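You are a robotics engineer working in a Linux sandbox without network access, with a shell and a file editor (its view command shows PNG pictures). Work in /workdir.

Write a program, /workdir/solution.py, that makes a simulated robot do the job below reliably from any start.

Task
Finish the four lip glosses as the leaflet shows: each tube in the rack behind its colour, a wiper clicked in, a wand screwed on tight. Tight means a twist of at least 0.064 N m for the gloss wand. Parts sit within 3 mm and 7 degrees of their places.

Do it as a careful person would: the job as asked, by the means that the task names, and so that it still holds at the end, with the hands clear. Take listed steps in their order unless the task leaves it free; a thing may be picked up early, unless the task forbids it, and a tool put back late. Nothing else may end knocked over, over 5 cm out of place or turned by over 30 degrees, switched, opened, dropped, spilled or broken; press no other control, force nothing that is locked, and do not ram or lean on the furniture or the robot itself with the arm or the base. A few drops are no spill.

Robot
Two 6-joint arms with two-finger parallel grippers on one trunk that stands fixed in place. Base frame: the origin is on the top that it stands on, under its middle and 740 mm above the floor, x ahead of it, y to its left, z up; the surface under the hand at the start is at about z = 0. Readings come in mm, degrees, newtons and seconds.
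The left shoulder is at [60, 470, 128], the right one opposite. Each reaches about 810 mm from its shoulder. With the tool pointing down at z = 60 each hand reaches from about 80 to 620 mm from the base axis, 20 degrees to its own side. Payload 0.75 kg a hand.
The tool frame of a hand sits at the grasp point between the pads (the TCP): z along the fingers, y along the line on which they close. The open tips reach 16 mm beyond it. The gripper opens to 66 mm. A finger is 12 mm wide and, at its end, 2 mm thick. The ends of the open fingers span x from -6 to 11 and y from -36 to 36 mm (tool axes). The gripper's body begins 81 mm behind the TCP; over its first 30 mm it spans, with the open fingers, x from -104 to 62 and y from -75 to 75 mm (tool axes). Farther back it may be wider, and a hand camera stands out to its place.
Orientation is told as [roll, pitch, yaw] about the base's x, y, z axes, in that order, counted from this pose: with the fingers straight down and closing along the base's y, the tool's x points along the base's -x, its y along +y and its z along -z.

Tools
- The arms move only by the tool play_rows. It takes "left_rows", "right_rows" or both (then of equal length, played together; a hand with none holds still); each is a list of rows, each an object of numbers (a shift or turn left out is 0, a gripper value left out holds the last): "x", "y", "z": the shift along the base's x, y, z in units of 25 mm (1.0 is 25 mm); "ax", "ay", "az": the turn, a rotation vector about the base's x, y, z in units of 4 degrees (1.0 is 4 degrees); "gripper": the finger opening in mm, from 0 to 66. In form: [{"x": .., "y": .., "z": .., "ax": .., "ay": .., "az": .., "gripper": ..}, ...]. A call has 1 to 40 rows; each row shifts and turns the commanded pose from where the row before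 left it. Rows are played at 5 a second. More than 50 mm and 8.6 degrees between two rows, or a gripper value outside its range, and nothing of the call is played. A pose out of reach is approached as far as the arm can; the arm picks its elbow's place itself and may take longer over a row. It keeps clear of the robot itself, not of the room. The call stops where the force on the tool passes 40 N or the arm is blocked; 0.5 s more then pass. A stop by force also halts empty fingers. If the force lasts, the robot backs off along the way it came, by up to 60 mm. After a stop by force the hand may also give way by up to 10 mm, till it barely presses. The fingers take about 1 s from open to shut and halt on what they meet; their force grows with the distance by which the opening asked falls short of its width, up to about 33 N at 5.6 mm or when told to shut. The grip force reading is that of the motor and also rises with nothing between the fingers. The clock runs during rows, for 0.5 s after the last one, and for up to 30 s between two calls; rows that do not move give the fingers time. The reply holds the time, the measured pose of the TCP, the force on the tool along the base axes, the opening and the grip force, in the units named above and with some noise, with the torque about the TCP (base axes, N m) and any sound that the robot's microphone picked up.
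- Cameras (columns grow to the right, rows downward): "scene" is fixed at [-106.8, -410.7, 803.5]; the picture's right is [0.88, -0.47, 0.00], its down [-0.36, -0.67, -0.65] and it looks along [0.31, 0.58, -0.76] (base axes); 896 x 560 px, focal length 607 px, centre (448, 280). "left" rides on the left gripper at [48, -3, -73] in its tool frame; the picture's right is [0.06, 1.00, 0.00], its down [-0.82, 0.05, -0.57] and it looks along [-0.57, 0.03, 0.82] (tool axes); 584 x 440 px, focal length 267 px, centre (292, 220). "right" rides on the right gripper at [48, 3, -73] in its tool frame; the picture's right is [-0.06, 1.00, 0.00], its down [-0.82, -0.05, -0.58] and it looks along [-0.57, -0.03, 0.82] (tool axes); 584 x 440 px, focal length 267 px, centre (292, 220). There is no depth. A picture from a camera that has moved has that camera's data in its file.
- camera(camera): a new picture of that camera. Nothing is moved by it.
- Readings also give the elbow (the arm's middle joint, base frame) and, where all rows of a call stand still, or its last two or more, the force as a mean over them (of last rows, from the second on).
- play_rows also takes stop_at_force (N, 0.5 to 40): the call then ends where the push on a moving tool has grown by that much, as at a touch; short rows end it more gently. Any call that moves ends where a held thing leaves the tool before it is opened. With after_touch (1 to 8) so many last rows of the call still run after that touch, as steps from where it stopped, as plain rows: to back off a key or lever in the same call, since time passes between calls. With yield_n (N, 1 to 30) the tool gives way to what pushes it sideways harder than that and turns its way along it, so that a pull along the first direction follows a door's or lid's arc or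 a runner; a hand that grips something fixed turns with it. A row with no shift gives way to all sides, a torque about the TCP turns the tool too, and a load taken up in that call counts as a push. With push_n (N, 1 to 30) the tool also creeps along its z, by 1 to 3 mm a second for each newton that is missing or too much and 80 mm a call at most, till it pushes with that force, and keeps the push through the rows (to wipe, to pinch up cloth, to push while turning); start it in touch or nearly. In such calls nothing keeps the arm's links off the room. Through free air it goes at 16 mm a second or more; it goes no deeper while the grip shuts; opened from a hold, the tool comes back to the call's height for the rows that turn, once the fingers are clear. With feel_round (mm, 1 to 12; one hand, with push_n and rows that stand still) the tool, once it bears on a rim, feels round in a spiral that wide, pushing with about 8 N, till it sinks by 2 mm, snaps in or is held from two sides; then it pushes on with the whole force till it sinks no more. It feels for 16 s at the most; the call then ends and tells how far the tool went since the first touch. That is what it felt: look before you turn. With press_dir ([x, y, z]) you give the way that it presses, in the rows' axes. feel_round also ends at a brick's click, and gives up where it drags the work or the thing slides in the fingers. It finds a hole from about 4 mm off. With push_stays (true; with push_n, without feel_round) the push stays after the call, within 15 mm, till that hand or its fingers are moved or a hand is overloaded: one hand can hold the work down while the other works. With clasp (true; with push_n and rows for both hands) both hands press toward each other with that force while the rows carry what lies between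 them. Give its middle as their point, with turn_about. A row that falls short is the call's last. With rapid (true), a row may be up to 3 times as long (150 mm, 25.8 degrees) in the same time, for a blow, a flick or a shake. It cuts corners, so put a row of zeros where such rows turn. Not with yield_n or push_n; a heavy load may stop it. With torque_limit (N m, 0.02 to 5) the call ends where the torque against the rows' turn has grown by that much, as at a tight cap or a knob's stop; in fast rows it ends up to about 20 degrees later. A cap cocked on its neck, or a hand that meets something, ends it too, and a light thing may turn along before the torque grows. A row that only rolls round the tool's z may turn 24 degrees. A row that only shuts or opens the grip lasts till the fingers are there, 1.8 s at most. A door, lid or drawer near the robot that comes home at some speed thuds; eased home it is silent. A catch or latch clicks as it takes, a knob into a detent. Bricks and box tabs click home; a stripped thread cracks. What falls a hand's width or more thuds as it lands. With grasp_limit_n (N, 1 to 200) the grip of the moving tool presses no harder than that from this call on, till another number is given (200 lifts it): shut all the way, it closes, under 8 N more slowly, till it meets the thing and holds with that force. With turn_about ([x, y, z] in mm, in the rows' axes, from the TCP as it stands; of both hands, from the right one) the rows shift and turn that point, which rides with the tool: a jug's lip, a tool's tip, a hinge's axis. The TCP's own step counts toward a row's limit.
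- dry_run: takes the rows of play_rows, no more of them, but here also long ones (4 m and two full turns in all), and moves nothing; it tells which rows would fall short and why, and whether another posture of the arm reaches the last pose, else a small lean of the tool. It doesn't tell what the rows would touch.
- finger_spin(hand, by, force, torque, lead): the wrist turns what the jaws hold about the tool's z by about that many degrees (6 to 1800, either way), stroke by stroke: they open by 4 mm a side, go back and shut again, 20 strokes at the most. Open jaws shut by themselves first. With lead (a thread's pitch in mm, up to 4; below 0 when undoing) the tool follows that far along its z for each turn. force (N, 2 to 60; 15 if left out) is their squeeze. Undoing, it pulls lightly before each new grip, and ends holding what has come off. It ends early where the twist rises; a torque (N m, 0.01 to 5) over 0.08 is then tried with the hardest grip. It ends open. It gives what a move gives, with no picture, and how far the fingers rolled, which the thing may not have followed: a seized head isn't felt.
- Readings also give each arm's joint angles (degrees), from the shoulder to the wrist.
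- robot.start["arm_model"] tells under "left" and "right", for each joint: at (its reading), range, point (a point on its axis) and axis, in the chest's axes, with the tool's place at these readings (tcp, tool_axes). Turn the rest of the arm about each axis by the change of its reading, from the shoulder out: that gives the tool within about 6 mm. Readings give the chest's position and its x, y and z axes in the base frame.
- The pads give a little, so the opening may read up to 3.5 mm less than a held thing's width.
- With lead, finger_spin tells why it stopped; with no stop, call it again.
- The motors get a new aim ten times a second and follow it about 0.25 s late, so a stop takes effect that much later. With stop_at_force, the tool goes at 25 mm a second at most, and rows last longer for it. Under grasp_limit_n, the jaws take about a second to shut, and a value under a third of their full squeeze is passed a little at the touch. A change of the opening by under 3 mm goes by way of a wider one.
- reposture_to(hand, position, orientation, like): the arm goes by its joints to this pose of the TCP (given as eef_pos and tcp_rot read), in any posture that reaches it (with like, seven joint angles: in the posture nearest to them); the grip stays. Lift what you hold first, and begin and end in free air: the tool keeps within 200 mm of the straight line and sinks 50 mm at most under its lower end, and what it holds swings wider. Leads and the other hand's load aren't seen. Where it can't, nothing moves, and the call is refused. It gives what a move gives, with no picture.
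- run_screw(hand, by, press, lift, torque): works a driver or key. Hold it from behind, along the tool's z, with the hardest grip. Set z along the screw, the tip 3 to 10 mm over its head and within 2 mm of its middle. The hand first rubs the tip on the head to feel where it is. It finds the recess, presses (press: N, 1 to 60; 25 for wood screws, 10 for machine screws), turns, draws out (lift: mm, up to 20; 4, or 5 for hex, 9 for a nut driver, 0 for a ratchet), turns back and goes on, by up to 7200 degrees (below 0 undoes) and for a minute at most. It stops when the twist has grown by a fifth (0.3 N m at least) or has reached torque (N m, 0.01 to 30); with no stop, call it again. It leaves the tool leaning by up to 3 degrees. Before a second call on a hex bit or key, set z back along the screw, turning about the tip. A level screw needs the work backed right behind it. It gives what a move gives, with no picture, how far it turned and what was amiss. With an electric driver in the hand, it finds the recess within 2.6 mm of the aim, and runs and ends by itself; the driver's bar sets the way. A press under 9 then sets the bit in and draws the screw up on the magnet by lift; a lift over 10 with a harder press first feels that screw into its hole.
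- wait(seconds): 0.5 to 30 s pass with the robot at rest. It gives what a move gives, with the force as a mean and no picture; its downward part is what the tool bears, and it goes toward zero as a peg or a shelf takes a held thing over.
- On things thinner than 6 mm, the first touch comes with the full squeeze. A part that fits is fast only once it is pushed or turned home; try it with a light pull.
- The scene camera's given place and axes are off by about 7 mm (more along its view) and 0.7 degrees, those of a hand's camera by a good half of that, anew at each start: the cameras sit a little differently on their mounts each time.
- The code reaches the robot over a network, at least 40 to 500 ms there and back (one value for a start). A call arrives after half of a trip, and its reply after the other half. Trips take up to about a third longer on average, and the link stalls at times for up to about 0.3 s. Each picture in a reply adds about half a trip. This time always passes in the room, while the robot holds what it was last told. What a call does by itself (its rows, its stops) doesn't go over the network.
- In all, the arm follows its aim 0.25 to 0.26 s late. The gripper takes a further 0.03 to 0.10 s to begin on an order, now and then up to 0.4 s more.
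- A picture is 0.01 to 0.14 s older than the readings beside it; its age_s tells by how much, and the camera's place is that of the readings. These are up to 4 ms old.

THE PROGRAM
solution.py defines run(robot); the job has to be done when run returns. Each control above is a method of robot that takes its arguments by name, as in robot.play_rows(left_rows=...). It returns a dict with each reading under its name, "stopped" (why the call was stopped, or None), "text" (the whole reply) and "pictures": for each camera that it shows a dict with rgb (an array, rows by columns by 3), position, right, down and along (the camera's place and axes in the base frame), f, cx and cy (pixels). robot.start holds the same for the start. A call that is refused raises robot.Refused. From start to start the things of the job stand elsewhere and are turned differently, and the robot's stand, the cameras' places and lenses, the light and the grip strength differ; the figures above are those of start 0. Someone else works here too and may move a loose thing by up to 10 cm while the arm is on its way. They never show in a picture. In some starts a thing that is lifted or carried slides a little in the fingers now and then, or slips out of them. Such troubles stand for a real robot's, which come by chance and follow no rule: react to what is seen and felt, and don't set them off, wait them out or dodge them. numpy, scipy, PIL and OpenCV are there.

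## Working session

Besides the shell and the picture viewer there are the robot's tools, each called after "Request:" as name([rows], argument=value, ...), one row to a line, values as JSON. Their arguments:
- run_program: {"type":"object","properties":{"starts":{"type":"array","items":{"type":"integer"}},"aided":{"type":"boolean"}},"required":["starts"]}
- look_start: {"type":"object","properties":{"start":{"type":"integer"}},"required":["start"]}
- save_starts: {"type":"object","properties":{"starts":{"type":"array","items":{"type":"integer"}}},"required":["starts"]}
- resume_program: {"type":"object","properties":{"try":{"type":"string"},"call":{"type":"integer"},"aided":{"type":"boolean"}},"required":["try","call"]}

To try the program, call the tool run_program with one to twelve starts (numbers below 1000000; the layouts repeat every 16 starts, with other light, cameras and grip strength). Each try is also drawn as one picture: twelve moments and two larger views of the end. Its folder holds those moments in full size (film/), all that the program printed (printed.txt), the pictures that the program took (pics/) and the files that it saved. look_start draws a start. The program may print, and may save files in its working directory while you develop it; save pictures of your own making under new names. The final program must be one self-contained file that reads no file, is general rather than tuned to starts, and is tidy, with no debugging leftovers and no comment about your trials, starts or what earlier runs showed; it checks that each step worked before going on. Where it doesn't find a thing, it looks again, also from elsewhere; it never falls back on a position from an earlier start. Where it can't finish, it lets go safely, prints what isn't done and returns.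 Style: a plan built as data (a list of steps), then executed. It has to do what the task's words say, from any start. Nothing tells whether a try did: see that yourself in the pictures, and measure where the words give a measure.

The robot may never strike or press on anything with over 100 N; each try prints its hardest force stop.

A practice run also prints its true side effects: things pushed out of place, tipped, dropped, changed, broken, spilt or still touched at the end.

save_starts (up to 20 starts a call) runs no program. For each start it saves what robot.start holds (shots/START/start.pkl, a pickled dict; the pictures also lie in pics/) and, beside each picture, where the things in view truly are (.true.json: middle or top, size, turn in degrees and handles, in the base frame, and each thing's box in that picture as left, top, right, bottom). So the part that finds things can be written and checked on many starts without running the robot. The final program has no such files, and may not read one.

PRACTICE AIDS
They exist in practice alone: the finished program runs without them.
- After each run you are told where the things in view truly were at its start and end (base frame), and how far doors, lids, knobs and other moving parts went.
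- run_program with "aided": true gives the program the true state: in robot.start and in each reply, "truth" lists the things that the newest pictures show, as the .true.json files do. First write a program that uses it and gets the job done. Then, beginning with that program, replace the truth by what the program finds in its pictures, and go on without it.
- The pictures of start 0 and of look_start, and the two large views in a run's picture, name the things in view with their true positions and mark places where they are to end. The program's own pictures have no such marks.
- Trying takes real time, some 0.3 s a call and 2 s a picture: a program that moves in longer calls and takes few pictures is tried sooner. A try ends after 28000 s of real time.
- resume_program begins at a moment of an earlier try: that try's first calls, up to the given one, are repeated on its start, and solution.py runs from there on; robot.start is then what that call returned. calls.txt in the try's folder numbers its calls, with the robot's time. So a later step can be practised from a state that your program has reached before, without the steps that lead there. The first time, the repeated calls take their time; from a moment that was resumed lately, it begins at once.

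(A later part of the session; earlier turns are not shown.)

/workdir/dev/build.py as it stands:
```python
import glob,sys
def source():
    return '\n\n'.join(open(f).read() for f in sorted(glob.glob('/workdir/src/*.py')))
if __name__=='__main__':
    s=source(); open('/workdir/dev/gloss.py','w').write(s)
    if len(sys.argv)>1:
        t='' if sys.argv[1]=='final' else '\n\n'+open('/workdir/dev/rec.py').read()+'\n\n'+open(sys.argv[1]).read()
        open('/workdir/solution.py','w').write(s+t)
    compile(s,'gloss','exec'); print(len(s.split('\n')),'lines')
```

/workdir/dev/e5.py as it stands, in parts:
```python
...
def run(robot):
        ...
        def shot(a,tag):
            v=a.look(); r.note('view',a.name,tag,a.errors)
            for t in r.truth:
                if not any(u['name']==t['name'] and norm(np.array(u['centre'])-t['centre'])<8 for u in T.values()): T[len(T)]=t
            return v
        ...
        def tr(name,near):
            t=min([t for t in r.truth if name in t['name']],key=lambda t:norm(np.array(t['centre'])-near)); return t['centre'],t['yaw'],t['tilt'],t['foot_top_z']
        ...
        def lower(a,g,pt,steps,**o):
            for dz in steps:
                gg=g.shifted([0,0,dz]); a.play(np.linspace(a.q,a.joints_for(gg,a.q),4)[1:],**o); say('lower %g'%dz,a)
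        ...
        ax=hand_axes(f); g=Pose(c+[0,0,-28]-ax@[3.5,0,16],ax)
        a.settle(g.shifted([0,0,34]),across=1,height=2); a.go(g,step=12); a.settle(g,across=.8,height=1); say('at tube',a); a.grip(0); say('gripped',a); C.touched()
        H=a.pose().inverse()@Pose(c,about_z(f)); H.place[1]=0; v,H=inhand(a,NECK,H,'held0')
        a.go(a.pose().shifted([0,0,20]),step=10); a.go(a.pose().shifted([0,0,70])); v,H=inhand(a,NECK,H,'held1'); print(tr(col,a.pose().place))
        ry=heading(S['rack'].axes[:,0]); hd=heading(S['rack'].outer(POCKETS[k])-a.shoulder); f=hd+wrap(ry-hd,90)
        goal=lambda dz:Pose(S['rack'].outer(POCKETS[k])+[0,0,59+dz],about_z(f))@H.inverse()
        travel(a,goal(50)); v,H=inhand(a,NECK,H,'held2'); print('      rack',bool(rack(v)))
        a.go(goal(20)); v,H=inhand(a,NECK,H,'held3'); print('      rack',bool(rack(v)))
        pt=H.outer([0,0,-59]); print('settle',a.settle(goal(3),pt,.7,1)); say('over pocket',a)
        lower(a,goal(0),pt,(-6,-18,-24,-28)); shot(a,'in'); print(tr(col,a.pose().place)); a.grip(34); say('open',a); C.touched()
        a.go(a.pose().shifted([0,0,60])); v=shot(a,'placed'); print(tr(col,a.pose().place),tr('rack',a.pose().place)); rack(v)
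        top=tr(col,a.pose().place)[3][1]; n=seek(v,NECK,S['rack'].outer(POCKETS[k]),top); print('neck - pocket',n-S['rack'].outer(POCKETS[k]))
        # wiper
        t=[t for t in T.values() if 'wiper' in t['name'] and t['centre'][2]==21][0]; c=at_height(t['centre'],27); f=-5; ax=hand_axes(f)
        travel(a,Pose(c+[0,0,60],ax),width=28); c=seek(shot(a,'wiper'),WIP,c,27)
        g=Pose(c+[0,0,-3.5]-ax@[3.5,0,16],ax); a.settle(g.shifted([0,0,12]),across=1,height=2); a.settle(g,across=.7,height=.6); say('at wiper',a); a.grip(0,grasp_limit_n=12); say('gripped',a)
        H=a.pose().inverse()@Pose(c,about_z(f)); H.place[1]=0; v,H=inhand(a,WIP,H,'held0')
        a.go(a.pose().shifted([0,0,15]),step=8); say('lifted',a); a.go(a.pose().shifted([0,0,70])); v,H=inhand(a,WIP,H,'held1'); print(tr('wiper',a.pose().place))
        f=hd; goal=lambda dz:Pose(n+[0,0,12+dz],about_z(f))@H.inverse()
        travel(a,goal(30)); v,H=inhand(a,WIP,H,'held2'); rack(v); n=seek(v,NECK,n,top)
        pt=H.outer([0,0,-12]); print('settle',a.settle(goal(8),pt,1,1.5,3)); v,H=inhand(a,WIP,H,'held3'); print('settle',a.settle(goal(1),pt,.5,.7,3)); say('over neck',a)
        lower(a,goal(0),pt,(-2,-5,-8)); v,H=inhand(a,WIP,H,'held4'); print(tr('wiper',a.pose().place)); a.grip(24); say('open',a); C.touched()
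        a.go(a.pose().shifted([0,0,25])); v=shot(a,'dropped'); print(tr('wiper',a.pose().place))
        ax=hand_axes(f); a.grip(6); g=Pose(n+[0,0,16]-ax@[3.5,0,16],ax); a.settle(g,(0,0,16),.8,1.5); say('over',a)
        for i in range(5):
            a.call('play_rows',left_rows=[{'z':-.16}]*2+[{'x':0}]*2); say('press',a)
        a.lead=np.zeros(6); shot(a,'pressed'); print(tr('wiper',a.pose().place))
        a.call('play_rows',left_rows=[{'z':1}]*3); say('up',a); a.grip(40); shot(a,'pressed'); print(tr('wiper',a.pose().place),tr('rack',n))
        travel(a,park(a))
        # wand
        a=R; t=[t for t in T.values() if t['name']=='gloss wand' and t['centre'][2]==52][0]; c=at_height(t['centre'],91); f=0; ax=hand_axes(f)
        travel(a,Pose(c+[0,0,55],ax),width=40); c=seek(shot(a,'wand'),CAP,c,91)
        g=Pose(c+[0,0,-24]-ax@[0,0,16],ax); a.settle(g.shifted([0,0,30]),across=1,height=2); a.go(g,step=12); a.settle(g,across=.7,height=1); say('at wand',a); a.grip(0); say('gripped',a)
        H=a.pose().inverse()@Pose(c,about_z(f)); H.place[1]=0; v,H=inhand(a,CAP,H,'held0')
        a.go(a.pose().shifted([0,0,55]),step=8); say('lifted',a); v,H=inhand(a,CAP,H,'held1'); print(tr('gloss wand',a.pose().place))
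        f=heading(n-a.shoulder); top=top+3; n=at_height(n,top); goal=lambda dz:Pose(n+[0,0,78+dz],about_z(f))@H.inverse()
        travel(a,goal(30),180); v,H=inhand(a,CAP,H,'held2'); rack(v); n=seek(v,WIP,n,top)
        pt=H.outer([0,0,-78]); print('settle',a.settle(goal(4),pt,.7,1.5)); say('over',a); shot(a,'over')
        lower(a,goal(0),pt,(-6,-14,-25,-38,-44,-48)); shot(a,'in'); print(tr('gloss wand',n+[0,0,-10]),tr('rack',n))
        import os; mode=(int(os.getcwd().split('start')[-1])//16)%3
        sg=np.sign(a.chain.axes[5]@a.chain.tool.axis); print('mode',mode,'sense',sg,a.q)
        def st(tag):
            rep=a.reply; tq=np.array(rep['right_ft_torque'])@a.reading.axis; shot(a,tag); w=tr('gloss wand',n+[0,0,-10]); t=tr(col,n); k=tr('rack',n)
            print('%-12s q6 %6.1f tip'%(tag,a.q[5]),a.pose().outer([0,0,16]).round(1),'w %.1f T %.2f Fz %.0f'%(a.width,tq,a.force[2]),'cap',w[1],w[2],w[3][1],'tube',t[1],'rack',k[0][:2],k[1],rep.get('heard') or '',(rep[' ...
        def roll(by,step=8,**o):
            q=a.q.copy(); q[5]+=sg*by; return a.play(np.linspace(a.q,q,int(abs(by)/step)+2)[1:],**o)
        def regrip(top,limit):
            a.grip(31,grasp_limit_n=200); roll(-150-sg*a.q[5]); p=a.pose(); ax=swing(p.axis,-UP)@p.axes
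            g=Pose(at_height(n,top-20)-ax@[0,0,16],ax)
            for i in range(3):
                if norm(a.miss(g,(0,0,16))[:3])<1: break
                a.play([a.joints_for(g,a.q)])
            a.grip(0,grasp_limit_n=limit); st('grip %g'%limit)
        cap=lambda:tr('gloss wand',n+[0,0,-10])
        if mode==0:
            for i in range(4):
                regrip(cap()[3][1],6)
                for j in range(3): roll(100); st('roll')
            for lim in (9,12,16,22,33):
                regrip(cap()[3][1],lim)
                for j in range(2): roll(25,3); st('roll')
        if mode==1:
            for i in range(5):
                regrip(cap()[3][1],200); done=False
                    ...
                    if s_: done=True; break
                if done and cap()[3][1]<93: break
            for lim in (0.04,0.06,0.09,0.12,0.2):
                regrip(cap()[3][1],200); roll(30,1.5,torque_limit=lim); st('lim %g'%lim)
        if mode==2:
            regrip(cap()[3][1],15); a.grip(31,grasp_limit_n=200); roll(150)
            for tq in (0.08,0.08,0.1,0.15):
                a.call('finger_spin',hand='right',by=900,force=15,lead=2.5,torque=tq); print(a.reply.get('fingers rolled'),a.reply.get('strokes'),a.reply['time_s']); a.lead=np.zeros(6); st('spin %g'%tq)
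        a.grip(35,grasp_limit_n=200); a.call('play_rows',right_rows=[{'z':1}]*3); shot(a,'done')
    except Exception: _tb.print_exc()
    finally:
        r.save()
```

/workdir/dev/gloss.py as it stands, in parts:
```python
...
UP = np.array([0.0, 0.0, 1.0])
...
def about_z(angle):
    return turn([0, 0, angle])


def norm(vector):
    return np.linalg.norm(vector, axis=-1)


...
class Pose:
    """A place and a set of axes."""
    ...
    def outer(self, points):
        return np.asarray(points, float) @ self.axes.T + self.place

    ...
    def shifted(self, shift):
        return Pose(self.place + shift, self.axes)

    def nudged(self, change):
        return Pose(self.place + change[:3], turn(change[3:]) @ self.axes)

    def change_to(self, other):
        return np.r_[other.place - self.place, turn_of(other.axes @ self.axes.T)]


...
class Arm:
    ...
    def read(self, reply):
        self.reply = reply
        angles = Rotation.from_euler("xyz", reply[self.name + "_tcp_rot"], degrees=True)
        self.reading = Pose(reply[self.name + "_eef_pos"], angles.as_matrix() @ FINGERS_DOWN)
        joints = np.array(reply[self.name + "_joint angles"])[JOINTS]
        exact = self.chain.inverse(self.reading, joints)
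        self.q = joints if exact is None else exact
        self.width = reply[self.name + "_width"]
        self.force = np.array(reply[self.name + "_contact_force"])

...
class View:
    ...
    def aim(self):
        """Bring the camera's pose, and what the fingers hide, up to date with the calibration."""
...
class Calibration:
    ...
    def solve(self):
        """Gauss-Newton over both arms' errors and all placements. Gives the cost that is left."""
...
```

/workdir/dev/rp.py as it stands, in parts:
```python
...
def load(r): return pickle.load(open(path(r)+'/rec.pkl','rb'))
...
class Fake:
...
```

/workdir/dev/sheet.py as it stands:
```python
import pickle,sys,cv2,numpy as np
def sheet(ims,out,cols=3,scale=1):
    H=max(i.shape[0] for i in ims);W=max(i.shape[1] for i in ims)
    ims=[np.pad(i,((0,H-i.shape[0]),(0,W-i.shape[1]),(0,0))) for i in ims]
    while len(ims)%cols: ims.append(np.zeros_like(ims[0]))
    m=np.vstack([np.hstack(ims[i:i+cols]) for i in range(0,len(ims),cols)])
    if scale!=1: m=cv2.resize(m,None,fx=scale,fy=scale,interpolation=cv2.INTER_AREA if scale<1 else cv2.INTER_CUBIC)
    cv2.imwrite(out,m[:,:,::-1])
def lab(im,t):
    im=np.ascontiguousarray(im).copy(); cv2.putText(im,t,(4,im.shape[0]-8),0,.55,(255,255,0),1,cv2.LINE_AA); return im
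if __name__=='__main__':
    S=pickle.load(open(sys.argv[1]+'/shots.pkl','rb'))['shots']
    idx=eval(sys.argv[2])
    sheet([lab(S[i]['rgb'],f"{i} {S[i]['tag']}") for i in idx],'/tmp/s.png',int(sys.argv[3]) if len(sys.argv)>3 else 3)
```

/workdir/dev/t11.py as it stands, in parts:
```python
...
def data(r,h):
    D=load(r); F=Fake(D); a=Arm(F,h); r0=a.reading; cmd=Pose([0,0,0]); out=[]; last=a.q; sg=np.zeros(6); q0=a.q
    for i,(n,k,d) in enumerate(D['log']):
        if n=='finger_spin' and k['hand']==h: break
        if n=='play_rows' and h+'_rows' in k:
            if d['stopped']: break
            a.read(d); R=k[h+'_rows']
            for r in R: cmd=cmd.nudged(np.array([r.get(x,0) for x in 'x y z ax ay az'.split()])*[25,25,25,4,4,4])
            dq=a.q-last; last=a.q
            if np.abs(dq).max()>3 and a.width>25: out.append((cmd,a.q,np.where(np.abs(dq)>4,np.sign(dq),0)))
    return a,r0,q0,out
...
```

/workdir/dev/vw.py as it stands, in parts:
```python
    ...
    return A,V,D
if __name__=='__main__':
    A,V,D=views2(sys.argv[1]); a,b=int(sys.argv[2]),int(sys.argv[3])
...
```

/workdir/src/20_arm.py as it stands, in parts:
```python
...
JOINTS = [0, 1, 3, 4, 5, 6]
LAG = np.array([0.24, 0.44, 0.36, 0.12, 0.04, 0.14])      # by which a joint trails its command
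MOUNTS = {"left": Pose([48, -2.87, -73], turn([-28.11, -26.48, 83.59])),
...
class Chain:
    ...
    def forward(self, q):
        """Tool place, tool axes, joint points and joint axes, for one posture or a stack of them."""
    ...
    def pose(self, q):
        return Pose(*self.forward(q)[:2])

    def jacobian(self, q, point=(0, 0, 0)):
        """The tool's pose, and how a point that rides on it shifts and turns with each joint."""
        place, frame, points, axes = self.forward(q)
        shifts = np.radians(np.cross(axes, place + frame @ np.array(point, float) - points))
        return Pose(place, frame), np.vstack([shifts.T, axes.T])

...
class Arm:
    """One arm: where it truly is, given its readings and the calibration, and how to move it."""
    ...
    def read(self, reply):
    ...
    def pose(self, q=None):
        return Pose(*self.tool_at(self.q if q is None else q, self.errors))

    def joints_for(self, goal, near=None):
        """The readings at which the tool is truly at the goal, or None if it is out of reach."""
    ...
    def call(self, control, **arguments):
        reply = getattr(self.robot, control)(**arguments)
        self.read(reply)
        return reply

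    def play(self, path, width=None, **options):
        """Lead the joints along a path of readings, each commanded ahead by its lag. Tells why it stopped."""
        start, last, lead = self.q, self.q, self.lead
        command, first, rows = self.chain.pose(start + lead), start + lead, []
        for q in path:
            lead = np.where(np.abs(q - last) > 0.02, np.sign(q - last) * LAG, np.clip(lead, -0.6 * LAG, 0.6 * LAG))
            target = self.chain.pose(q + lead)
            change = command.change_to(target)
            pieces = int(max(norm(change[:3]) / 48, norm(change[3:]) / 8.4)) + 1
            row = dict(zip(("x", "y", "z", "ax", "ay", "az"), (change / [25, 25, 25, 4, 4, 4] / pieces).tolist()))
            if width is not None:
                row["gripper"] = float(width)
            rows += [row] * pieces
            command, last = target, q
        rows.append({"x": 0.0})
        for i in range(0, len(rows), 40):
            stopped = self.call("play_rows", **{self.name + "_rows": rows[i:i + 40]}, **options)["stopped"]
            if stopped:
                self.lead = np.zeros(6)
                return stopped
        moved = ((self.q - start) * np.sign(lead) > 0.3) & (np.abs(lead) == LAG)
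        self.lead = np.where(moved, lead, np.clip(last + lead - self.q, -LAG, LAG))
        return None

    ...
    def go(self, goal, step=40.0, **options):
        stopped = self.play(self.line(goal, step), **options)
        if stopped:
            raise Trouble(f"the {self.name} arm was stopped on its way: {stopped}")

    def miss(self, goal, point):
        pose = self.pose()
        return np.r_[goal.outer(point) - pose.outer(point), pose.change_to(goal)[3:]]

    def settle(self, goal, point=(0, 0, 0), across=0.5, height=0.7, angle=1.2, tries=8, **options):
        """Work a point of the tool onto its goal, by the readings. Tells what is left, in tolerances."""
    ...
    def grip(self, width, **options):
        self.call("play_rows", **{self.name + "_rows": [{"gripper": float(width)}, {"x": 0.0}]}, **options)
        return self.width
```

View /tmp/s.png

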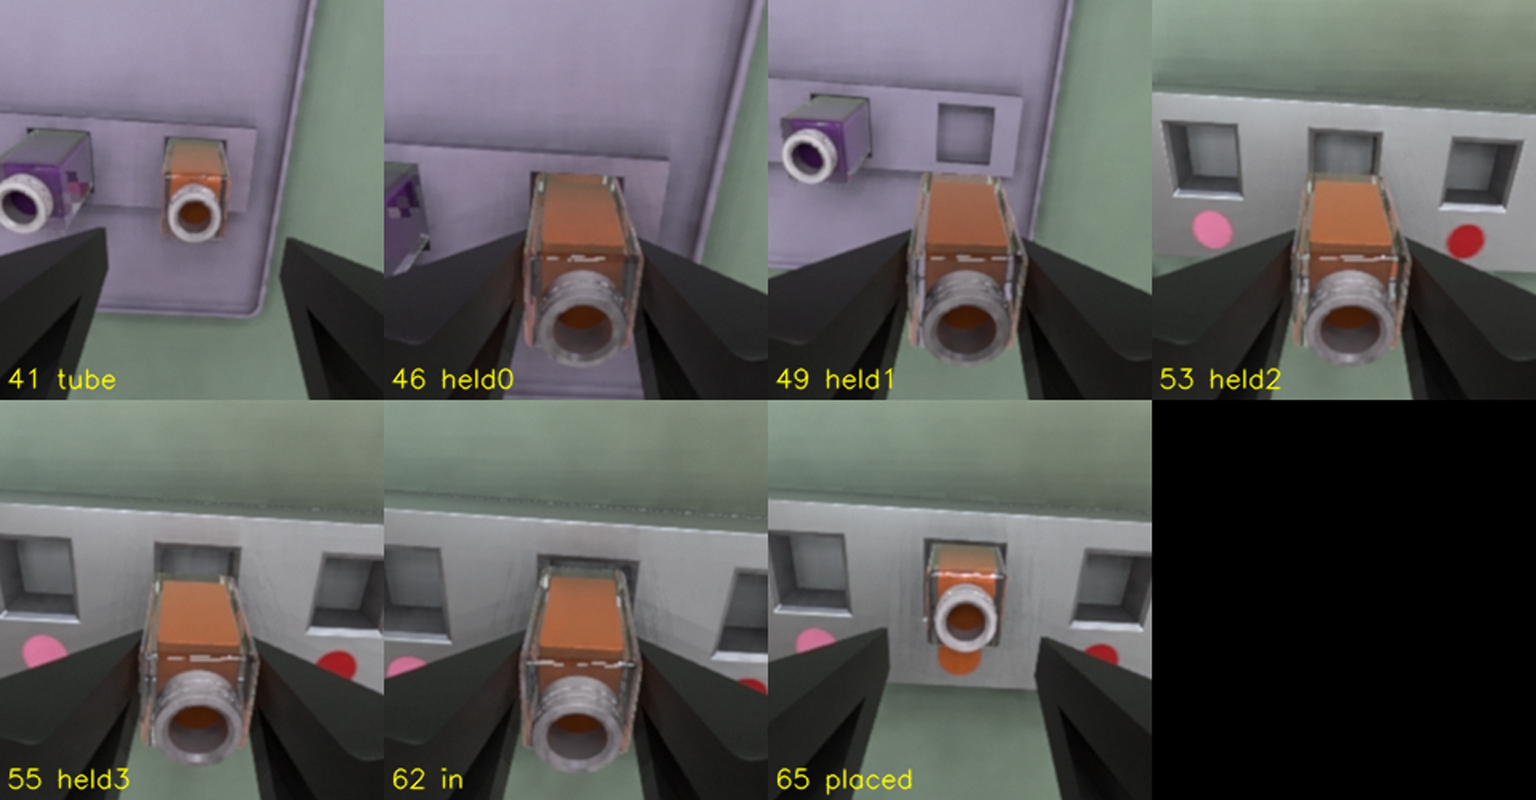

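```bash
cd /workdir/dev; python - <<'E'
p='../src/20_arm.py'; s=open(p).read()
s=s.replace("LAG = np.array([0.24, 0.44, 0.36, 0.12, 0.04, 0.14])      # by which a joint trails its command",
"LAG = np.array([0.26, 0.48, 0.38, 0.12, 0.05, 0.18])      # by which a joint trails its command")
s=s.replace('''    def jacobian(self, q, point''','''    def aim(self, q):
        """The pose to command for a posture: the soft joints hang below their command under the arm's weight."""
        place, _, points, axes = self.forward(q)
        elbow, wrist, tool = ((axes * np.cross(point - points, UP)).sum(1) for point in (points[2], points[4], place))
        droop = np.array([0, 1.02 * elbow[1] + 0.58 * wrist[1], 0.77 * wrist[2], 0.9 * tool[3], 0.9 * tool[4], 0])
        return self.pose(q + droop / 400)

    def jacobian(self, q, point''')
s=s.replace("command, first, rows = self.chain.pose(start + lead), start + lead, []","command, rows = self.chain.aim(start + lead), []").replace("target = self.chain.pose(q + lead)","target = self.chain.aim(q + lead)")
open(p,'w').write(s)
s=open('e5.py').read()
s=s.replace("        # tube\n","        import os; mode=(int(os.getcwd().split('start')[-1])//16)%3\n")
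s=s.replace("        pt=H.outer([0,0,-59]); print('settle'","""        pt=H.outer([0,0,-59])
        for off in ((2.5,0),(-2.5,0),(0,2.5),(0,-2.5),(2.5,2.5)):
            o=about_z(f)@np.r_[off,0]; a.go(goal(8).shifted(o),step=10); e=a.settle(goal(3).shifted(o),pt,.7,1); t0=r.time
            rel=lambda:(about_z(-f)@-a.miss(goal(0),pt)[:3]).round(1)
            if mode==0:
                a.call('play_rows',left_rows=[{'x':0}]*10,push_n=6,feel_round=4); a.lead=np.zeros(6); print(off,'%.1f'%e,rel(),a.force,'%.0f s'%(r.time-t0),(a.reply['stopped'] or '')[:110])
            else:
                for i in range(6):
                    gg=goal(-7 if i==0 else rel()[2]-5).shifted(o); q=a.joints_for(gg,a.q)
                    if i==0: a.play(np.linspace(a.q,q,4)[1:])
                    else:
                        R_=2+2*i; ang=np.linspace(0,2*np.pi,9); P=np.c_[R_*np.cos(ang),R_*np.sin(ang),0*ang]; P=np.vstack([[0,0,0],P,[0,0,-1]]); P[1:,2]-=2
                        a.call('play_rows',left_rows=[dict(zip('xyz',(d/25).tolist())) for d in np.diff(P,axis=0)]+[{'x':0}])
                    print(off,i,rel(),a.force)
                    if rel()[2]<-5: break
                a.lead=np.zeros(6)
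            a.go(Pose(a.pose().place+[0,0,12-rel()[2]],a.pose().axes),step=8); shot(a,'out'); print('     ',tr(col,a.pose().place),tr('rack',a.pose().place)[:2])
        a.go(goal(8),step=10); print('settle'""")
s=s.replace("lower(a,goal(0),pt,(-6,-18,-24,-28))","a.call('play_rows',left_rows=[{'x':0}]*10,push_n=6,feel_round=4); a.lead=np.zeros(6)")
a=s.index("        if mode==0:\n            for i in range(4)"); b=s.index("        a.grip(35,grasp_limit_n=200)")
s=s[:a]+'''        for by in (300,300,85):
            regrip(cap()[3][1],200)
            if by==300: roll(150); st('roll')
            roll(min(by,150)); st('roll')
        def fine(by,count):
            out=[]
            for i in range(count):
                ax=a.chain.aim(a.q).axis; a.call('play_rows',right_rows=[dict(zip(('ax','ay','az'),(ax*by/4).tolist()))]*1+[{'x':0}]); tq=np.array(a.reply['right_ft_torque'])@a.reading.axis; q=a.q[5]; h=a.reply.get('heard')
                if i%2: shot(a,'fine'); out.append('%.1f %.2f %d/%d%s'%(q,tq,(cap()[1]-tr(col,n)[1])%360,tr('rack',n)[1],h or ''))
                else: out.append('%.1f %.2f%s'%(q,tq,h or ''))
                if abs(tq)>.42: break
            print(' | '.join(out))
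        fine(1.5,34); fine(-1,24)
'''+s[b:]
open('e6.py','w').write(s)
E
python build.py e6.py; python -c "
from rp import *
a=Arm(Fake(load('016_start27')),'right'); print(norm(a.chain.tool.place-a.chain.points[4]))"
```

```text
697 lines
199.75299747438086
```

Request:
run_program(starts=[11,27], aided=true)

```text
start 11: the program ran to its end; ended at 489 s after 320 calls; force stops 0; side effects: none; picture: runs/017_start11/film.png
truly, at the start (base frame, mm): filling rack middle [273.0, 6.0, 14.0], turned 63.0 degrees; pink gloss tube middle [350.0, 240.0, 35.0], turned -86.0 degrees; orange gloss tube middle [343.0, 348.0, 35.0], turned -86.0 degrees; red gloss tube middle [353.0, 186.0, 35.0], turned -86.0 degrees; purple gloss tube middle [346.0, 294.0, 35.0], turned -86.0 degrees; white wiper middle [226.0, 360.0, 11.0], turned -135.0 degrees; gloss wand middle [275.0, -164.0, 52.0], turned 90.0 degrees; white wiper middle [247.0, 288.0, 21.0], turned 94.0 degrees; gloss wand middle [275.0, -218.0, 52.0], turned 90.0 degrees; white wiper middle [250.0, 234.0, 21.0], turned 94.0 degrees; gloss wand middle [275.0, -272.0, 52.0], turned 90.0 degrees; white wiper middle [253.0, 180.0, 21.0], turned 94.0 degrees; gloss wand middle [223.0, -376.0, 12.0], turned -77.0 degrees; tube tray middle [303.0, 264.0, 11.0], turned -86.0 degrees; wand tray middle [295.0, -245.0, 28.0], turned -90.0 degrees; gloss leaflet middle [562.0, 21.0, 133.0], turned -89.0 degrees
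truly, at the end (base frame, mm): filling rack middle [267.0, 13.0, 14.0], turned 62.0 degrees; pink gloss tube middle [350.0, 240.0, 35.0], turned -86.0 degrees; orange gloss tube middle [255.0, -20.0, 57.0], turned -108.0 degrees; red gloss tube middle [353.0, 186.0, 35.0], turned -86.0 degrees; purple gloss tube middle [346.0, 294.0, 35.0], turned -86.0 degrees; white wiper middle [226.0, 360.0, 11.0], turned -135.0 degrees; gloss wand middle [255.0, -20.0, 79.0], turned 163.0 degrees; white wiper middle [255.0, -20.0, 84.0], turned 28.0 degrees; gloss wand middle [275.0, -218.0, 52.0], turned 90.0 degrees; white wiper middle [250.0, 234.0, 21.0], turned 94.0 degrees; gloss wand middle [275.0, -272.0, 52.0], turned 90.0 degrees; white wiper middle [253.0, 180.0, 21.0], turned 94.0 degrees; gloss wand middle [223.0, -376.0, 12.0], turned -77.0 degrees; wand tray middle [295.0, -245.0, 28.0], turned -90.0 degrees; tube tray middle [303.0, 264.0, 11.0], turned -86.0 degrees; gloss leaflet middle [562.0, 21.0, 133.0], turned -89.0 degrees
968707318349
settle 3.6089848124184787
lower -8 snap
([253.0, -17.0, 84.0], 23.0, 0, [78.0, 90.0])
([252.0, -16.0, 84.0], 23.0, 0, [78.0, 90.0])
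([254.0, -21.0, 84.0], 23.0, 2, [78.0, 90.0])
([253.0, -19.0, 84.0], 22.0, 0, [78.0, 90.0]) ([267.0, 13.0, 14.0], 62.0, 0, [0.0, 27.0])
([275.0, -164.0, 105.0], 90.0, 0, [66.0, 145.0])
settle 0.9134473401839595
([252.0, -18.0, 80.0], 157.0, 0, [41.0, 119.0]) ([267.0, 13.0, 14.0], 62.0, 0, [0.0, 27.0])
mode 0 sense 1.0 [66.01 28.26 71.65  2.43 80.25 -0.75]
grip 200     q6 -149.8 tip [254.2 -19.7  99.9] w 21.4 T -0.06 Fz 0 cap 157.0 0 119.0 tube -114.0 rack [267.0, 13.0] 62.0  
roll         q6    0.5 tip [255.3 -20.8 101.3] w 21.4 T -0.05 Fz 0 cap 7.0 1 120.0 tube 96.0 rack [267.0, 13.0] 62.0  
roll         q6  150.4 tip [256.4 -19.8 104.7] w 21.4 T -0.04 Fz -0 cap -143.0 1 123.0 tube -54.0 rack [267.0, 13.0] 62.0  
grip 200     q6 -150.0 tip [254.6 -17.8 104.7] w 21.7 T -0.08 Fz -0 cap -144.0 2 119.0 tube -56.0 rack [267.0, 13.0] 62.0  
roll         q6   -0.0 tip [253.9 -18.7 105.7] w 21.7 T -0.05 Fz 0 cap 66.0 2 120.0 tube 154.0 rack [267.0, 13.0] 62.0  
roll         q6  150.0 tip [254.3 -18.7 106.6] w 21.6 T -0.08 Fz -1 cap -84.0 2 121.0 tube 4.0 rack [267.0, 13.0] 62.0  
grip 200     q6 -149.8 tip [254.4 -18.6  99.8] w 21.4 T 0.07 Fz 2 cap -85.0 1 119.0 tube 4.0 rack [267.0, 13.0] 62.0  
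roll         q6  -65.2 tip [253.9 -18.9 100.1] w 21.4 T -0.09 Fz 1 cap -169.0 1 119.0 tube -80.0 rack [267.0, 13.0] 62.0  
-63.7 -0.06 | -62.2 -0.06 271/62 | -60.8 -0.09 | -58.9 -0.08 272/62 | -57.4 -0.10 | -55.9 -0.10 271/62 | -54.4 -0.08 | -52.7 -0.04 271/62 | -51.2 -0.08 | -50.0 -0.11 272/62 | -48.5 -0.06 | -47.2 -0.09 271/62 | -45.4 -0.06 | -44.1 -0.05 272/62 | -42.5 -0.08 | -41.1 -0.09 272/62 | -39.5 -0.13 | -38.0 -0.10 272/62 | -36.4 -0.08 | -34.9 -0.10 271/62 | -33.6 -0.09 | -31.8 -0.05 271/62 | -30.6 -0.14 | -29.1 -0.05 272/62 | -27.5 -0.09 | -25.8 -0.09 271/62 | -24.5 -0.08 | -22.9 -0.06 271/62 | -21.4 -0.11 | -19.9 -0.09 271/62 | -18.5 -0.06 | -16.8 -0.10 271/62 | -15.2 -0.11 | -14.2 -0.12 272/62
-14.5 0.07 | -15.2 0.05 271/62 | -16.5 0.09 | -17.4 0.06 271/62 | -18.2 0.08 | -19.5 0.05 271/62 | -20.3 0.08 | -21.5 0.08 271/62 | -22.4 0.08 | -23.2 0.11 271/62 | -24.5 0.11 | -25.4 0.07 271/62 | -26.3 0.08 | -27.1 0.07 272/62 | -28.3 0.09 | -29.5 0.11 271/62 | -30.4 0.11 | -31.3 0.09 271/62 | -32.6 0.07 | -33.6 0.07 271/62 | -34.5 0.07 | -35.1 0.06 272/62 | -36.4 0.09 | -37.1 0.05 271/62
real 717 cpu 21 robot 488 calls 320

start 27: the program ran to its end; ended at 535 s after 332 calls; force stops 0; side effects: none; picture: runs/017_start27/film.png
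truly, at the start (base frame, mm): filling rack middle [273.0, 6.0, 14.0], turned 63.0 degrees; pink gloss tube middle [350.0, 240.0, 35.0], turned -86.0 degrees; orange gloss tube middle [343.0, 348.0, 35.0], turned -86.0 degrees; red gloss tube middle [353.0, 186.0, 35.0], turned -86.0 degrees; purple gloss tube middle [346.0, 294.0, 35.0], turned -86.0 degrees; gloss wand middle [275.0, -164.0, 52.0], turned 90.0 degrees; white wiper middle [247.0, 288.0, 21.0], turned 94.0 degrees; gloss wand middle [275.0, -218.0, 52.0], turned 90.0 degrees; white wiper middle [250.0, 234.0, 21.0], turned 94.0 degrees; gloss wand middle [275.0, -272.0, 52.0], turned 90.0 degrees; white wiper middle [253.0, 180.0, 21.0], turned 94.0 degrees; gloss wand middle [223.0, -376.0, 12.0], turned -77.0 degrees; wand tray middle [295.0, -245.0, 28.0], turned -90.0 degrees; tube tray middle [303.0, 264.0, 11.0], turned -86.0 degrees; gloss leaflet middle [562.0, 21.0, 133.0], turned -89.0 degrees
truly, at the end (base frame, mm): filling rack middle [272.0, 7.0, 14.0], turned 62.0 degrees; pink gloss tube middle [350.0, 240.0, 35.0], turned -86.0 degrees; orange gloss tube middle [252.0, -12.0, 35.0], turned -115.0 degrees; red gloss tube middle [353.0, 186.0, 35.0], turned -86.0 degrees; purple gloss tube middle [346.0, 294.0, 35.0], turned -86.0 degrees; white wiper middle [226.0, 360.0, 11.0], turned -135.0 degrees; gloss wand middle [252.0, -12.0, 52.0], turned 176.0 degrees; white wiper middle [252.0, -12.0, 62.0], turned 32.0 degrees; gloss wand middle [275.0, -218.0, 52.0], turned 90.0 degrees; white wiper middle [250.0, 234.0, 21.0], turned 94.0 degrees; gloss wand middle [275.0, -272.0, 52.0], turned 90.0 degrees; white wiper middle [253.0, 180.0, 21.0], turned 94.0 degrees; gloss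 wand middle [223.0, -376.0, 12.0], turned -77.0 degrees; wand tray middle [295.0, -245.0, 28.0], turned -90.0 degrees; gloss leaflet middle [562.0, 21.0, 133.0], turned -89.0 degrees; tube tray middle [303.0, 264.0, 11.0], turned -86.0 degrees
.0])
neck - pocket [-0.93  1.63 37.  ]
([247.0, 288.0, 107.0], 93.0, 0, [101.0, 113.0])
settle 0.991988194910069
settle 0.9204213497141946
([252.0, -13.0, 63.0], 29.0, 0, [57.0, 69.0])
([252.0, -13.0, 63.0], 29.0, 0, [57.0, 69.0])
press snap
([253.0, -14.0, 62.0], 29.0, 1, [56.0, 68.0])
([252.0, -12.0, 62.0], 29.0, 0, [56.0, 68.0]) ([272.0, 7.0, 14.0], 62.0, 0, [0.0, 27.0])
([275.0, -164.0, 105.0], 90.0, 1, [65.0, 144.0])
settle 2.2879787597987495
([252.0, -12.0, 58.0], 158.0, 0, [19.0, 97.0]) ([272.0, 7.0, 14.0], 62.0, 0, [0.0, 27.0])
mode 1 sense 1.0 [66.29 30.39 72.61  2.67 77.06 -0.85]
grip 200     q6 -150.1 tip [250.9 -10.6  77.8] w 21.7 T 0.05 Fz 1 cap 158.0 0 97.0 tube -118.0 rack [272.0, 7.0] 62.0  
roll         q6   -0.4 tip [250.1 -13.1  78.7] w 21.7 T -0.08 Fz 0 cap 8.0 1 99.0 tube -119.0 rack [272.0, 7.0] 62.0  
roll         q6  149.8 tip [249.2 -11.3  85. ] w 21.7 T -0.08 Fz 0 cap -142.0 1 104.0 tube -121.0 rack [272.0, 7.0] 62.0  
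grip 200     q6 -149.8 tip [250.3 -10.2  86.1] w 21.6 T -0.08 Fz -0 cap -140.0 1 95.0 tube -118.0 rack [272.0, 7.0] 62.0  
roll         q6   -0.1 tip [251.2 -11.9  85.2] w 21.5 T -0.10 Fz 0 cap 70.0 3 95.0 tube -118.0 rack [272.0, 7.0] 62.0  
roll         q6  150.4 tip [249.7 -13.6  84.5] w 21.4 T -0.13 Fz -1 cap -80.0 3 94.0 tube -118.0 rack [272.0, 7.0] 62.0  
grip 200     q6 -149.8 tip [249.1 -11.3  73.4] w 21.6 T -0.08 Fz 5 cap -80.0 1 92.0 tube -118.0 rack [272.0, 7.0] 62.0  
roll         q6  -65.4 tip [250.5 -11.5  72.9] w 21.6 T -0.10 Fz 2 cap -164.0 1 92.0 tube -120.0 rack [272.0, 7.0] 62.0  
-63.7 -0.10 | -62.3 -0.08 312/62 | -60.8 -0.06 | -59.2 -0.08 309/62 | -58.0 -0.11 | -56.1 -0.08 306/62 | -54.8 -0.10 | -53.4 -0.09 303/62 | -51.9 -0.13 | -50.4 -0.09 301/62 | -48.9 -0.11 | -46.9 -0.10 298/62 | -45.5 -0.14 | -44.5 -0.16 295/62 | -43.0 -0.15 | -41.4 -0.10 292/62 | -39.8 -0.17 | -38.4 -0.17 289/62 | -36.9 -0.15 | -35.5 -0.18 286/62 | -34.0 -0.23 | -32.3 -0.17 283/62 | -31.0 -0.14 | -29.4 -0.21 280/62 | -28.0 -0.23 | -26.6 -0.26 278/62 | -25.1 -0.18 | -23.8 -0.35 275/62 | -22.8 -0.44
-22.8 -0.27 | -23.4 0.05 275/62 | -24.1 0.04 | -25.4 0.07 275/62 | -26.1 0.06 | -27.3 0.08 275/62 | -28.1 0.10 | -29.4 0.15 275/62 | -29.9 0.20 | -30.9 0.18 277/62 | -32.2 0.17 | -33.0 0.20 279/62 | -34.0 0.21 | -34.9 0.20 281/62 | -36.2 0.18 | -37.2 0.15 283/62 | -38.1 0.19 | -39.1 0.22 285/62 | -40.2 0.11 | -41.3 0.13 287/62 | -42.1 0.16 | -43.1 0.19 289/62 | -44.0 0.21 | -45.1 0.14 291/62
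real 795 cpu 21 robot 535 calls 332
```

```bash
cd /workdir/dev; head -18 ../runs/017_start11/printed.txt | cut -c1-220; head -40 ../runs/017_start27/printed.txt | cut -c1-200; python - <<'E'
from rp import *
D=load('017_start11')
for i,(n,k,d) in enumerate(D['log']):
    if 'feel_round' in k: print(i,d['text'][d['text'].find('chest axes'):][80:600].replace('\n',' ')); print([x for x in d if x not in D['log'][0][2]])
E
```

```text
orange [254.93 -13.98  27.  ]
([343.0, 349.0, 124.0], -86.0, 1, [95.0, 154.0])
      rack True
      rack False
(2.5, 0) 0.4 [ -0.5   0.7 -20.3] [-1.3  3.2  1.1] 8 s stopped in row 10 (left hand): it sank and bears again, or is held from two sides; the commanded pose is now t
      ([253.0, -12.0, 61.0], -118.0, 1, [31.0, 90.0]) ([273.0, 6.0, 14.0], 63.0)
(-2.5, 0) 3.6 [ -2.5   0.5 -20.7] [-6.4 12.8 10.5] 19 s 
      ([252.0, -11.0, 48.0], -117.0, 1, [18.0, 78.0]) ([272.0, 8.0, 14.0], 63.0)
(0, 2.5) 0.8 [ -6.5   2.9 -20.8] [-1.2  8.1  8.2] 20 s 
      ([247.0, -5.0, 49.0], -115.0, 1, [19.0, 79.0]) ([267.0, 13.0, 14.0], 62.0)
(0, -2.5) 1.0 [ 1.9 -7.6  1.5] [-1.   8.9  8. ] 18 s 
      ([245.0, -22.0, 61.0], -117.0, 0, [31.0, 90.0]) ([267.0, 13.0, 14.0], 62.0)
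(2.5, 2.5) 1.3 [ 5.4 -2.   1.5] [-1.2  6.2  9.3] 18 s 
      ([249.0, -20.0, 59.0], -118.0, 1, [29.0, 89.0]) ([267.0, 13.0, 14.0], 62.0)
settle 0.7864598307463831
([254.0, -15.0, 56.0], -116.0, 1, [27.0, 86.0])
([253.0, -16.0, 57.0], -114.0, 0, [27.0, 86.0]) ([267.0, 13.0, 14.0], 62.0, 0, [0.0, 27.0])
neck - pocket [-0.74 -2.45 59.  ]
orange [251.71 -13.33  27.  ]
([344.0, 348.0, 124.0], -86.0, 0, [94.0, 154.0])
      rack True
      rack False
(2.5, 0) 0 [ 3.9 -1.6  1.2] [ 2.9 -7.6  8.4]
(2.5, 0) 1 [ 5.4 -2.6  1. ] [ 2.7 -6.2 11.5]
(2.5, 0) 2 [ 6.  -2.8  1. ] [ 3. -5. 13.]
(2.5, 0) 3 [ 7.6 -3.   0.9] [ 4.1 -4.8 13.5]
(2.5, 0) 4 [11.4 -3.1  0.9] [ 5.  -6.4 13.8]
(2.5, 0) 5 [14.1 -3.3  0.9] [ 4.1 -6.8 14.9]
      ([261.0, -19.0, 56.0], -117.0, 1, [27.0, 86.0]) ([273.0, 5.0, 14.0], 63.0)
(-2.5, 0) 0 [-0.7  0.5 -3.4] [ 1.7 -2.5  1.9]
(-2.5, 0) 1 [ -1.8   1.1 -13.3] [ 3.7 -9.9  0.5]
      ([250.0, -9.0, 62.0], -117.0, 3, [32.0, 92.0]) ([272.0, 7.0, 14.0], 62.0)
(0, 2.5) 0 [3.2 1.4 1. ] [ 2.5 -4.8 12. ]
(0, 2.5) 1 [ 4.7 -0.   0.8] [ 2.6 -4.2 13.1]
(0, 2.5) 2 [ 6.1 -1.9  0.7] [ 3.6 -6.2 13.1]
(0, 2.5) 3 [ 6.1 -2.   0.7] [ 3.3 -6.4 15.8]
(0, 2.5) 4 [ 9.3 -2.4  0.9] [ 4.2 -7.5 15.6]
(0, 2.5) 5 [11.3 -2.3  0.5] [ 2.8 -5.4 17.9]
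      ([259.0, -13.0, 57.0], -117.0, 1, [27.0, 86.0]) ([272.0, 7.0, 14.0], 62.0)
(0, -2.5) 0 [ 1.  -4.   0.9] [ 1.  -4.9 10.8]
(0, -2.5) 1 [ 1.1 -4.6  0.9] [ 0.  -1.3 13.7]
(0, -2.5) 2 [ 4.1 -7.4  0.6] [ 2.6 -6.6 13.9]
(0, -2.5) 3 [ 6.8 -8.9  0.8] [ 1.8 -7.5 15.3]
(0, -2.5) 4 [ 8.8 -9.2  0.5] [ 3.2 -8.9 16.6]
(0, -2.5) 5 [ 11.4 -10.2   0.5] [ 3.8 -8.8 17.7]
      ([256.0, -20.0, 57.0], -117.0, 1, [27.0, 86.0]) ([272.0, 7.0, 14.0], 62.0)
(2.5, 2.5) 0 [2.7 3.  0.7] [ 2.3 -5.4 10.4]
(2.5, 2.5) 1 [4.9 1.2 0.6] [ 2.  -5.2 11.6]
(2.5, 2.5) 2 [6.  0.4 0.6] [ 3.3 -7.6 12.3]
(2.5, 2.5) 3 [ 7.7 -0.8  0.5] [ 3.8 -7.8 14.5]
(2.5, 2.5) 4 [ 9.3 -2.3  0.5] [ 4.  -9.5 15. ]
(2.5, 2.5) 5 [ 9.7 -2.4  0.4] [ 3.8 -9.  17. ]
      ([259.0, -14.0, 56.0], -118.0, 0, [27.0, 86.0]) ([272.0, 7.0, 14.0], 62.0)
settle 0.9930525133769526
([252.0, -12.0, 35.0], -117.0, 0, [5.0, 64.0])
([252.0, -12.0, 35.0], -118.0, 0, [5.0, 64.0]) ([272.0, 7.0, 14.0], 62.0, 0, [0.0, 27.0])
neck - pocket [-0.93  1.63 37.  ]
([247.0, 288.0, 107.0], 93.0, 0, [101.0, 113.0])
66 0 (left hand): it sank and bears again, or is held from two sides; the commanded pose is now the measured one
['left_mean force', 'right_mean force', 'the left tool went since the first touch', 'stopped in row 10 (left hand)']
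78 
['left_mean force', 'right_mean force', 'the left tool went since the first touch']
83 
['left_mean force', 'right_mean force', 'the left tool went since the first touch']
95 
['left_mean force', 'right_mean force', 'the left tool went since the first touch']
107 
['left_mean force', 'right_mean force', 'the left tool went since the first touch']
116 
['left_mean force', 'right_mean force', 'the left tool went since the first touch']
```

```bash
cd /workdir/dev; cat > t13.py <<'E'
from rp import *
def series(r,h):
    D=load(r); F=Fake(D); a=Arm(F,h); out=[]; prev=None
    for i,(n,k,d) in enumerate(D['log']):
        if n=='play_rows':
            a.read(d); J=a.chain.jacobian(a.q)[1]; w=np.r_[d[h+'_contact_force'],d[h+'_ft_torque']]
            tau=np.degrees(J[:3].T@w[:3]/1000)+J[3:].T@w[3:]
            if h+'_rows' in k and prev and not d['stopped'] and 'push_n' not in k:
                c=a.chain.aim(prev[0]-prev[1]*K)
                for r_ in k[h+'_rows']: c=c.nudged(np.array([r_.get(x,0) for x in 'x y z ax ay az'.split()])*[25,25,25,4,4,4])
                q=a.q
                for _ in range(4): q=q+np.linalg.solve(J,a.chain.aim(q).change_to(c))
                out.append((a.q-prev[0],(q-a.q)+prev[1]*K,tau-prev[1],tau,a.width))
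            prev=(a.q,tau)
    return out
K=np.zeros(6)
if __name__=='__main__':
  for r in sys.argv[1:]:
    for h in('left','right'):
        o=series(r,h); dq,dl,dt,tau=[np.array([x[i] for x in o]) for i in range(4)]; m=np.abs(dq).max(1)<8
        k=[];e=[]
        for j in range(6):
            x,y=dt[m,j],dl[m,j]; kk=np.median((y/x)[np.abs(x)>np.percentile(np.abs(x),60)]); k.append(kk); e.append(1.48*np.median(np.abs(y-kk*x)))
        fr=[np.median((tau[:,j]*np.sign(dq[:,j]))[np.abs(dq[:,j])>2]) for j in range(6)]
        sd=[np.std((tau[:,j]*np.sign(dq[:,j]))[np.abs(dq[:,j])>2]) for j in range(6)]
        print(r,h,m.sum(),'k',np.array(k),'res',np.array(e),'fric',np.array(fr),'sd',np.array(sd))
E
python t13.py 016_start27 016_start11 016_start43 017_start11 017_start27 014_start11 012_start0 012_start4 2>&1 | grep -v Warn
```

```text
016_start27 left 50 k [-0.06 -0.19 -0.2  -0.21 -0.12 -1.45] res [0.09 0.43 0.33 0.11 0.31 0.19] fric [-0.16 -0.07 -1.83 -0.06  0.22 -0.07] sd [0.24 0.91 1.19 0.19 1.32 0.07]
016_start27 right 61 k [-0.01  0.02 -0.11  0.04  0.03 -2.29] res [0.08 0.1  0.18 0.12 0.15 0.23] fric [ 0.02  0.35 -2.86 -0.1   1.88 -0.08] sd [0.25 1.07 1.   0.13 1.54 0.04]
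016_start11 left 57 k [-0.01 -0.08 -0.08 -0.04 -0.02 -1.22] res [0.06 0.25 0.28 0.12 0.25 0.24] fric [-0.15  0.05 -1.98 -0.09  0.04 -0.07] sd [0.25 0.93 1.36 0.16 1.34 0.07]
016_start11 right 56 k [-0.3  -0.1  -0.08 -0.41  0.09 -1.86] res [0.17 0.32 0.35 0.2  0.29 0.23] fric [-0.14  0.28 -3.16 -0.03  1.84 -0.08] sd [0.31 0.95 1.62 0.16 1.54 0.04]
016_start43 left 48 k [-0.14 -0.07 -0.13  0.02 -0.1  -1.35] res [0.07 0.25 0.29 0.13 0.26 0.16] fric [-0.21 -0.56 -1.33 -0.05  0.24 -0.07] sd [0.34 0.84 1.25 0.19 1.15 0.07]
016_start43 right 27 k [-0.06  0.02 -0.07  0.14 -0.02 -0.86] res [0.09 0.24 0.26 0.14 0.27 0.29] fric [-0.1   0.35 -2.57 -0.12  0.94 -0.07] sd [0.27 1.02 1.03 0.18 1.61 0.06]
017_start11 left 101 k [-0.06 -0.04 -0.11 -0.23 -0.08 -2.23] res [0.12 0.28 0.37 0.21 0.32 0.22] fric [ 0.02  0.16 -1.19 -0.09  0.11 -0.07] sd [0.23 0.95 1.28 0.13 1.25 0.04]
017_start11 right 87 k [-0.01  0.01 -0.03 -0.   -0.11 -1.4 ] res [0.03 0.05 0.1  0.07 0.18 0.23] fric [-0.11  0.56 -2.92 -0.1   0.97 -0.08] sd [0.25 1.26 0.98 0.2  1.67 0.04]
017_start27 left 122 k [-0.07 -0.1  -0.15 -0.04 -0.02 -1.83] res [0.09 0.27 0.28 0.16 0.31 0.15] fric [-0.06  0.1  -1.45 -0.04  0.23 -0.06] sd [0.26 0.89 1.03 0.12 1.07 0.07]
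017_start27 right 86 k [ 0.01 -0.02 -0.01  0.02 -0.01 -1.25] res [0.03 0.05 0.12 0.09 0.12 0.2 ] fric [-0.18  0.41 -1.88 -0.11  0.14 -0.08] sd [0.33 1.12 1.09 0.14 1.67 0.04]
014_start11 left 57 k [-0.09 -0.06 -0.1   0.2  -0.07 -1.08] res [0.09 0.25 0.3  0.14 0.3  0.2 ] fric [-0.12 -0.05 -1.56 -0.17  0.12 -0.08] sd [0.21 0.92 1.29 0.17 1.22 0.05]
014_start11 right 20 k [-0.02 -0.05 -0.08 -0.24 -0.07 -0.81] res [0.07 0.2  0.23 0.13 0.19 0.18] fric [ 0.06  0.35 -2.6  -0.04  0.9  -0.07] sd [0.31 1.28 1.03 0.16 1.74 0.06]
Traceback (most recent call last):
  File "/workdir/dev/t13.py", line 23, in <module>
    x,y=dt[m,j],dl[m,j]; kk=np.median((y/x)[np.abs(x)>np.percentile(np.abs(x),60)]); k.append(kk); e.append(1.48*np.median(np.abs(y-kk*x)))
                                                      ~~~~~~~~~~~~~^^^^^^^^^^^^^^
IndexError: index -1 is out of bounds for axis 0 with size 0
```

```bash
cd /workdir/dev; cat > t14.py <<'E'
from rp import *
from scipy.optimize import least_squares
def series(r,h):
    D=load(r); F=Fake(D); a=Arm(F,h); out=[]; prev=None
    for i,(n,k,d) in enumerate(D['log']):
        if n=='play_rows':
            a.read(d); J=a.chain.jacobian(a.q)[1]; w=np.r_[d[h+'_contact_force'],d[h+'_ft_torque']]
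            if h+'_rows' in k and prev and not d['stopped'] and 'push_n' not in k and np.abs(a.q-prev[0]).max()<3 and a.reading.place[2]>60 and abs(w[2])<6 and abs(prev[1][2])<6:
                c=a.chain.aim(prev[0])
                for r_ in k[h+'_rows']: c=c.nudged(np.array([r_.get(x,0) for x in 'x y z ax ay az'.split()])*[25,25,25,4,4,4])
                q=a.q
                for _ in range(4): q=q+np.linalg.solve(J,a.chain.aim(q).change_to(c))
                out.append((q-a.q,w-prev[1],np.vstack([np.degrees(J[:3])/1000,J[3:]])))
            prev=(a.q,w)
    return out
o=sum([series(r,h) for r in sys.argv[1:] for h in('left','right')],[]); dl,dw,J=[np.array([x[i] for x in o]) for i in range(3)]; print(len(o),dw.std(0))
def model(x):
    W=np.r_[1,1,1,[x[6]]*3]; M=J.transpose(0,2,1)*W; tau=dl*x[:6]
    return np.linalg.solve(M.transpose(0,2,1)@M+x[7]**2*np.eye(6),M.transpose(0,2,1)@tau[...,None])[...,0]*W
S=np.array([1,1,1,.05,.05,.05])
for w0 in(.03,.3):
    s=least_squares(lambda x:((model(x)-dw)/S).ravel(),[3,3,3,1,1,.5,w0,.03],loss='soft_l1'); print(s.x.round(3),1.48*np.median(np.abs(model(s.x)-dw),0),s.cost)
E
python t14.py 016_start27 016_start11 016_start43 017_start11 014_start11
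```

```text
395 [3.2  6.9  2.44 0.13 0.08 0.08]
[ 206.69   12.14  423.82 -454.71  368.6  -482.51   87.62 4893.65] [2.66 5.62 2.22 0.11 0.07 0.07] 3849.24451497718
[ 203.46   11.95  417.2  -447.61  362.85 -474.97  -86.83 4811.19] [2.66 5.62 2.22 0.11 0.07 0.07] 3849.244540678181
```

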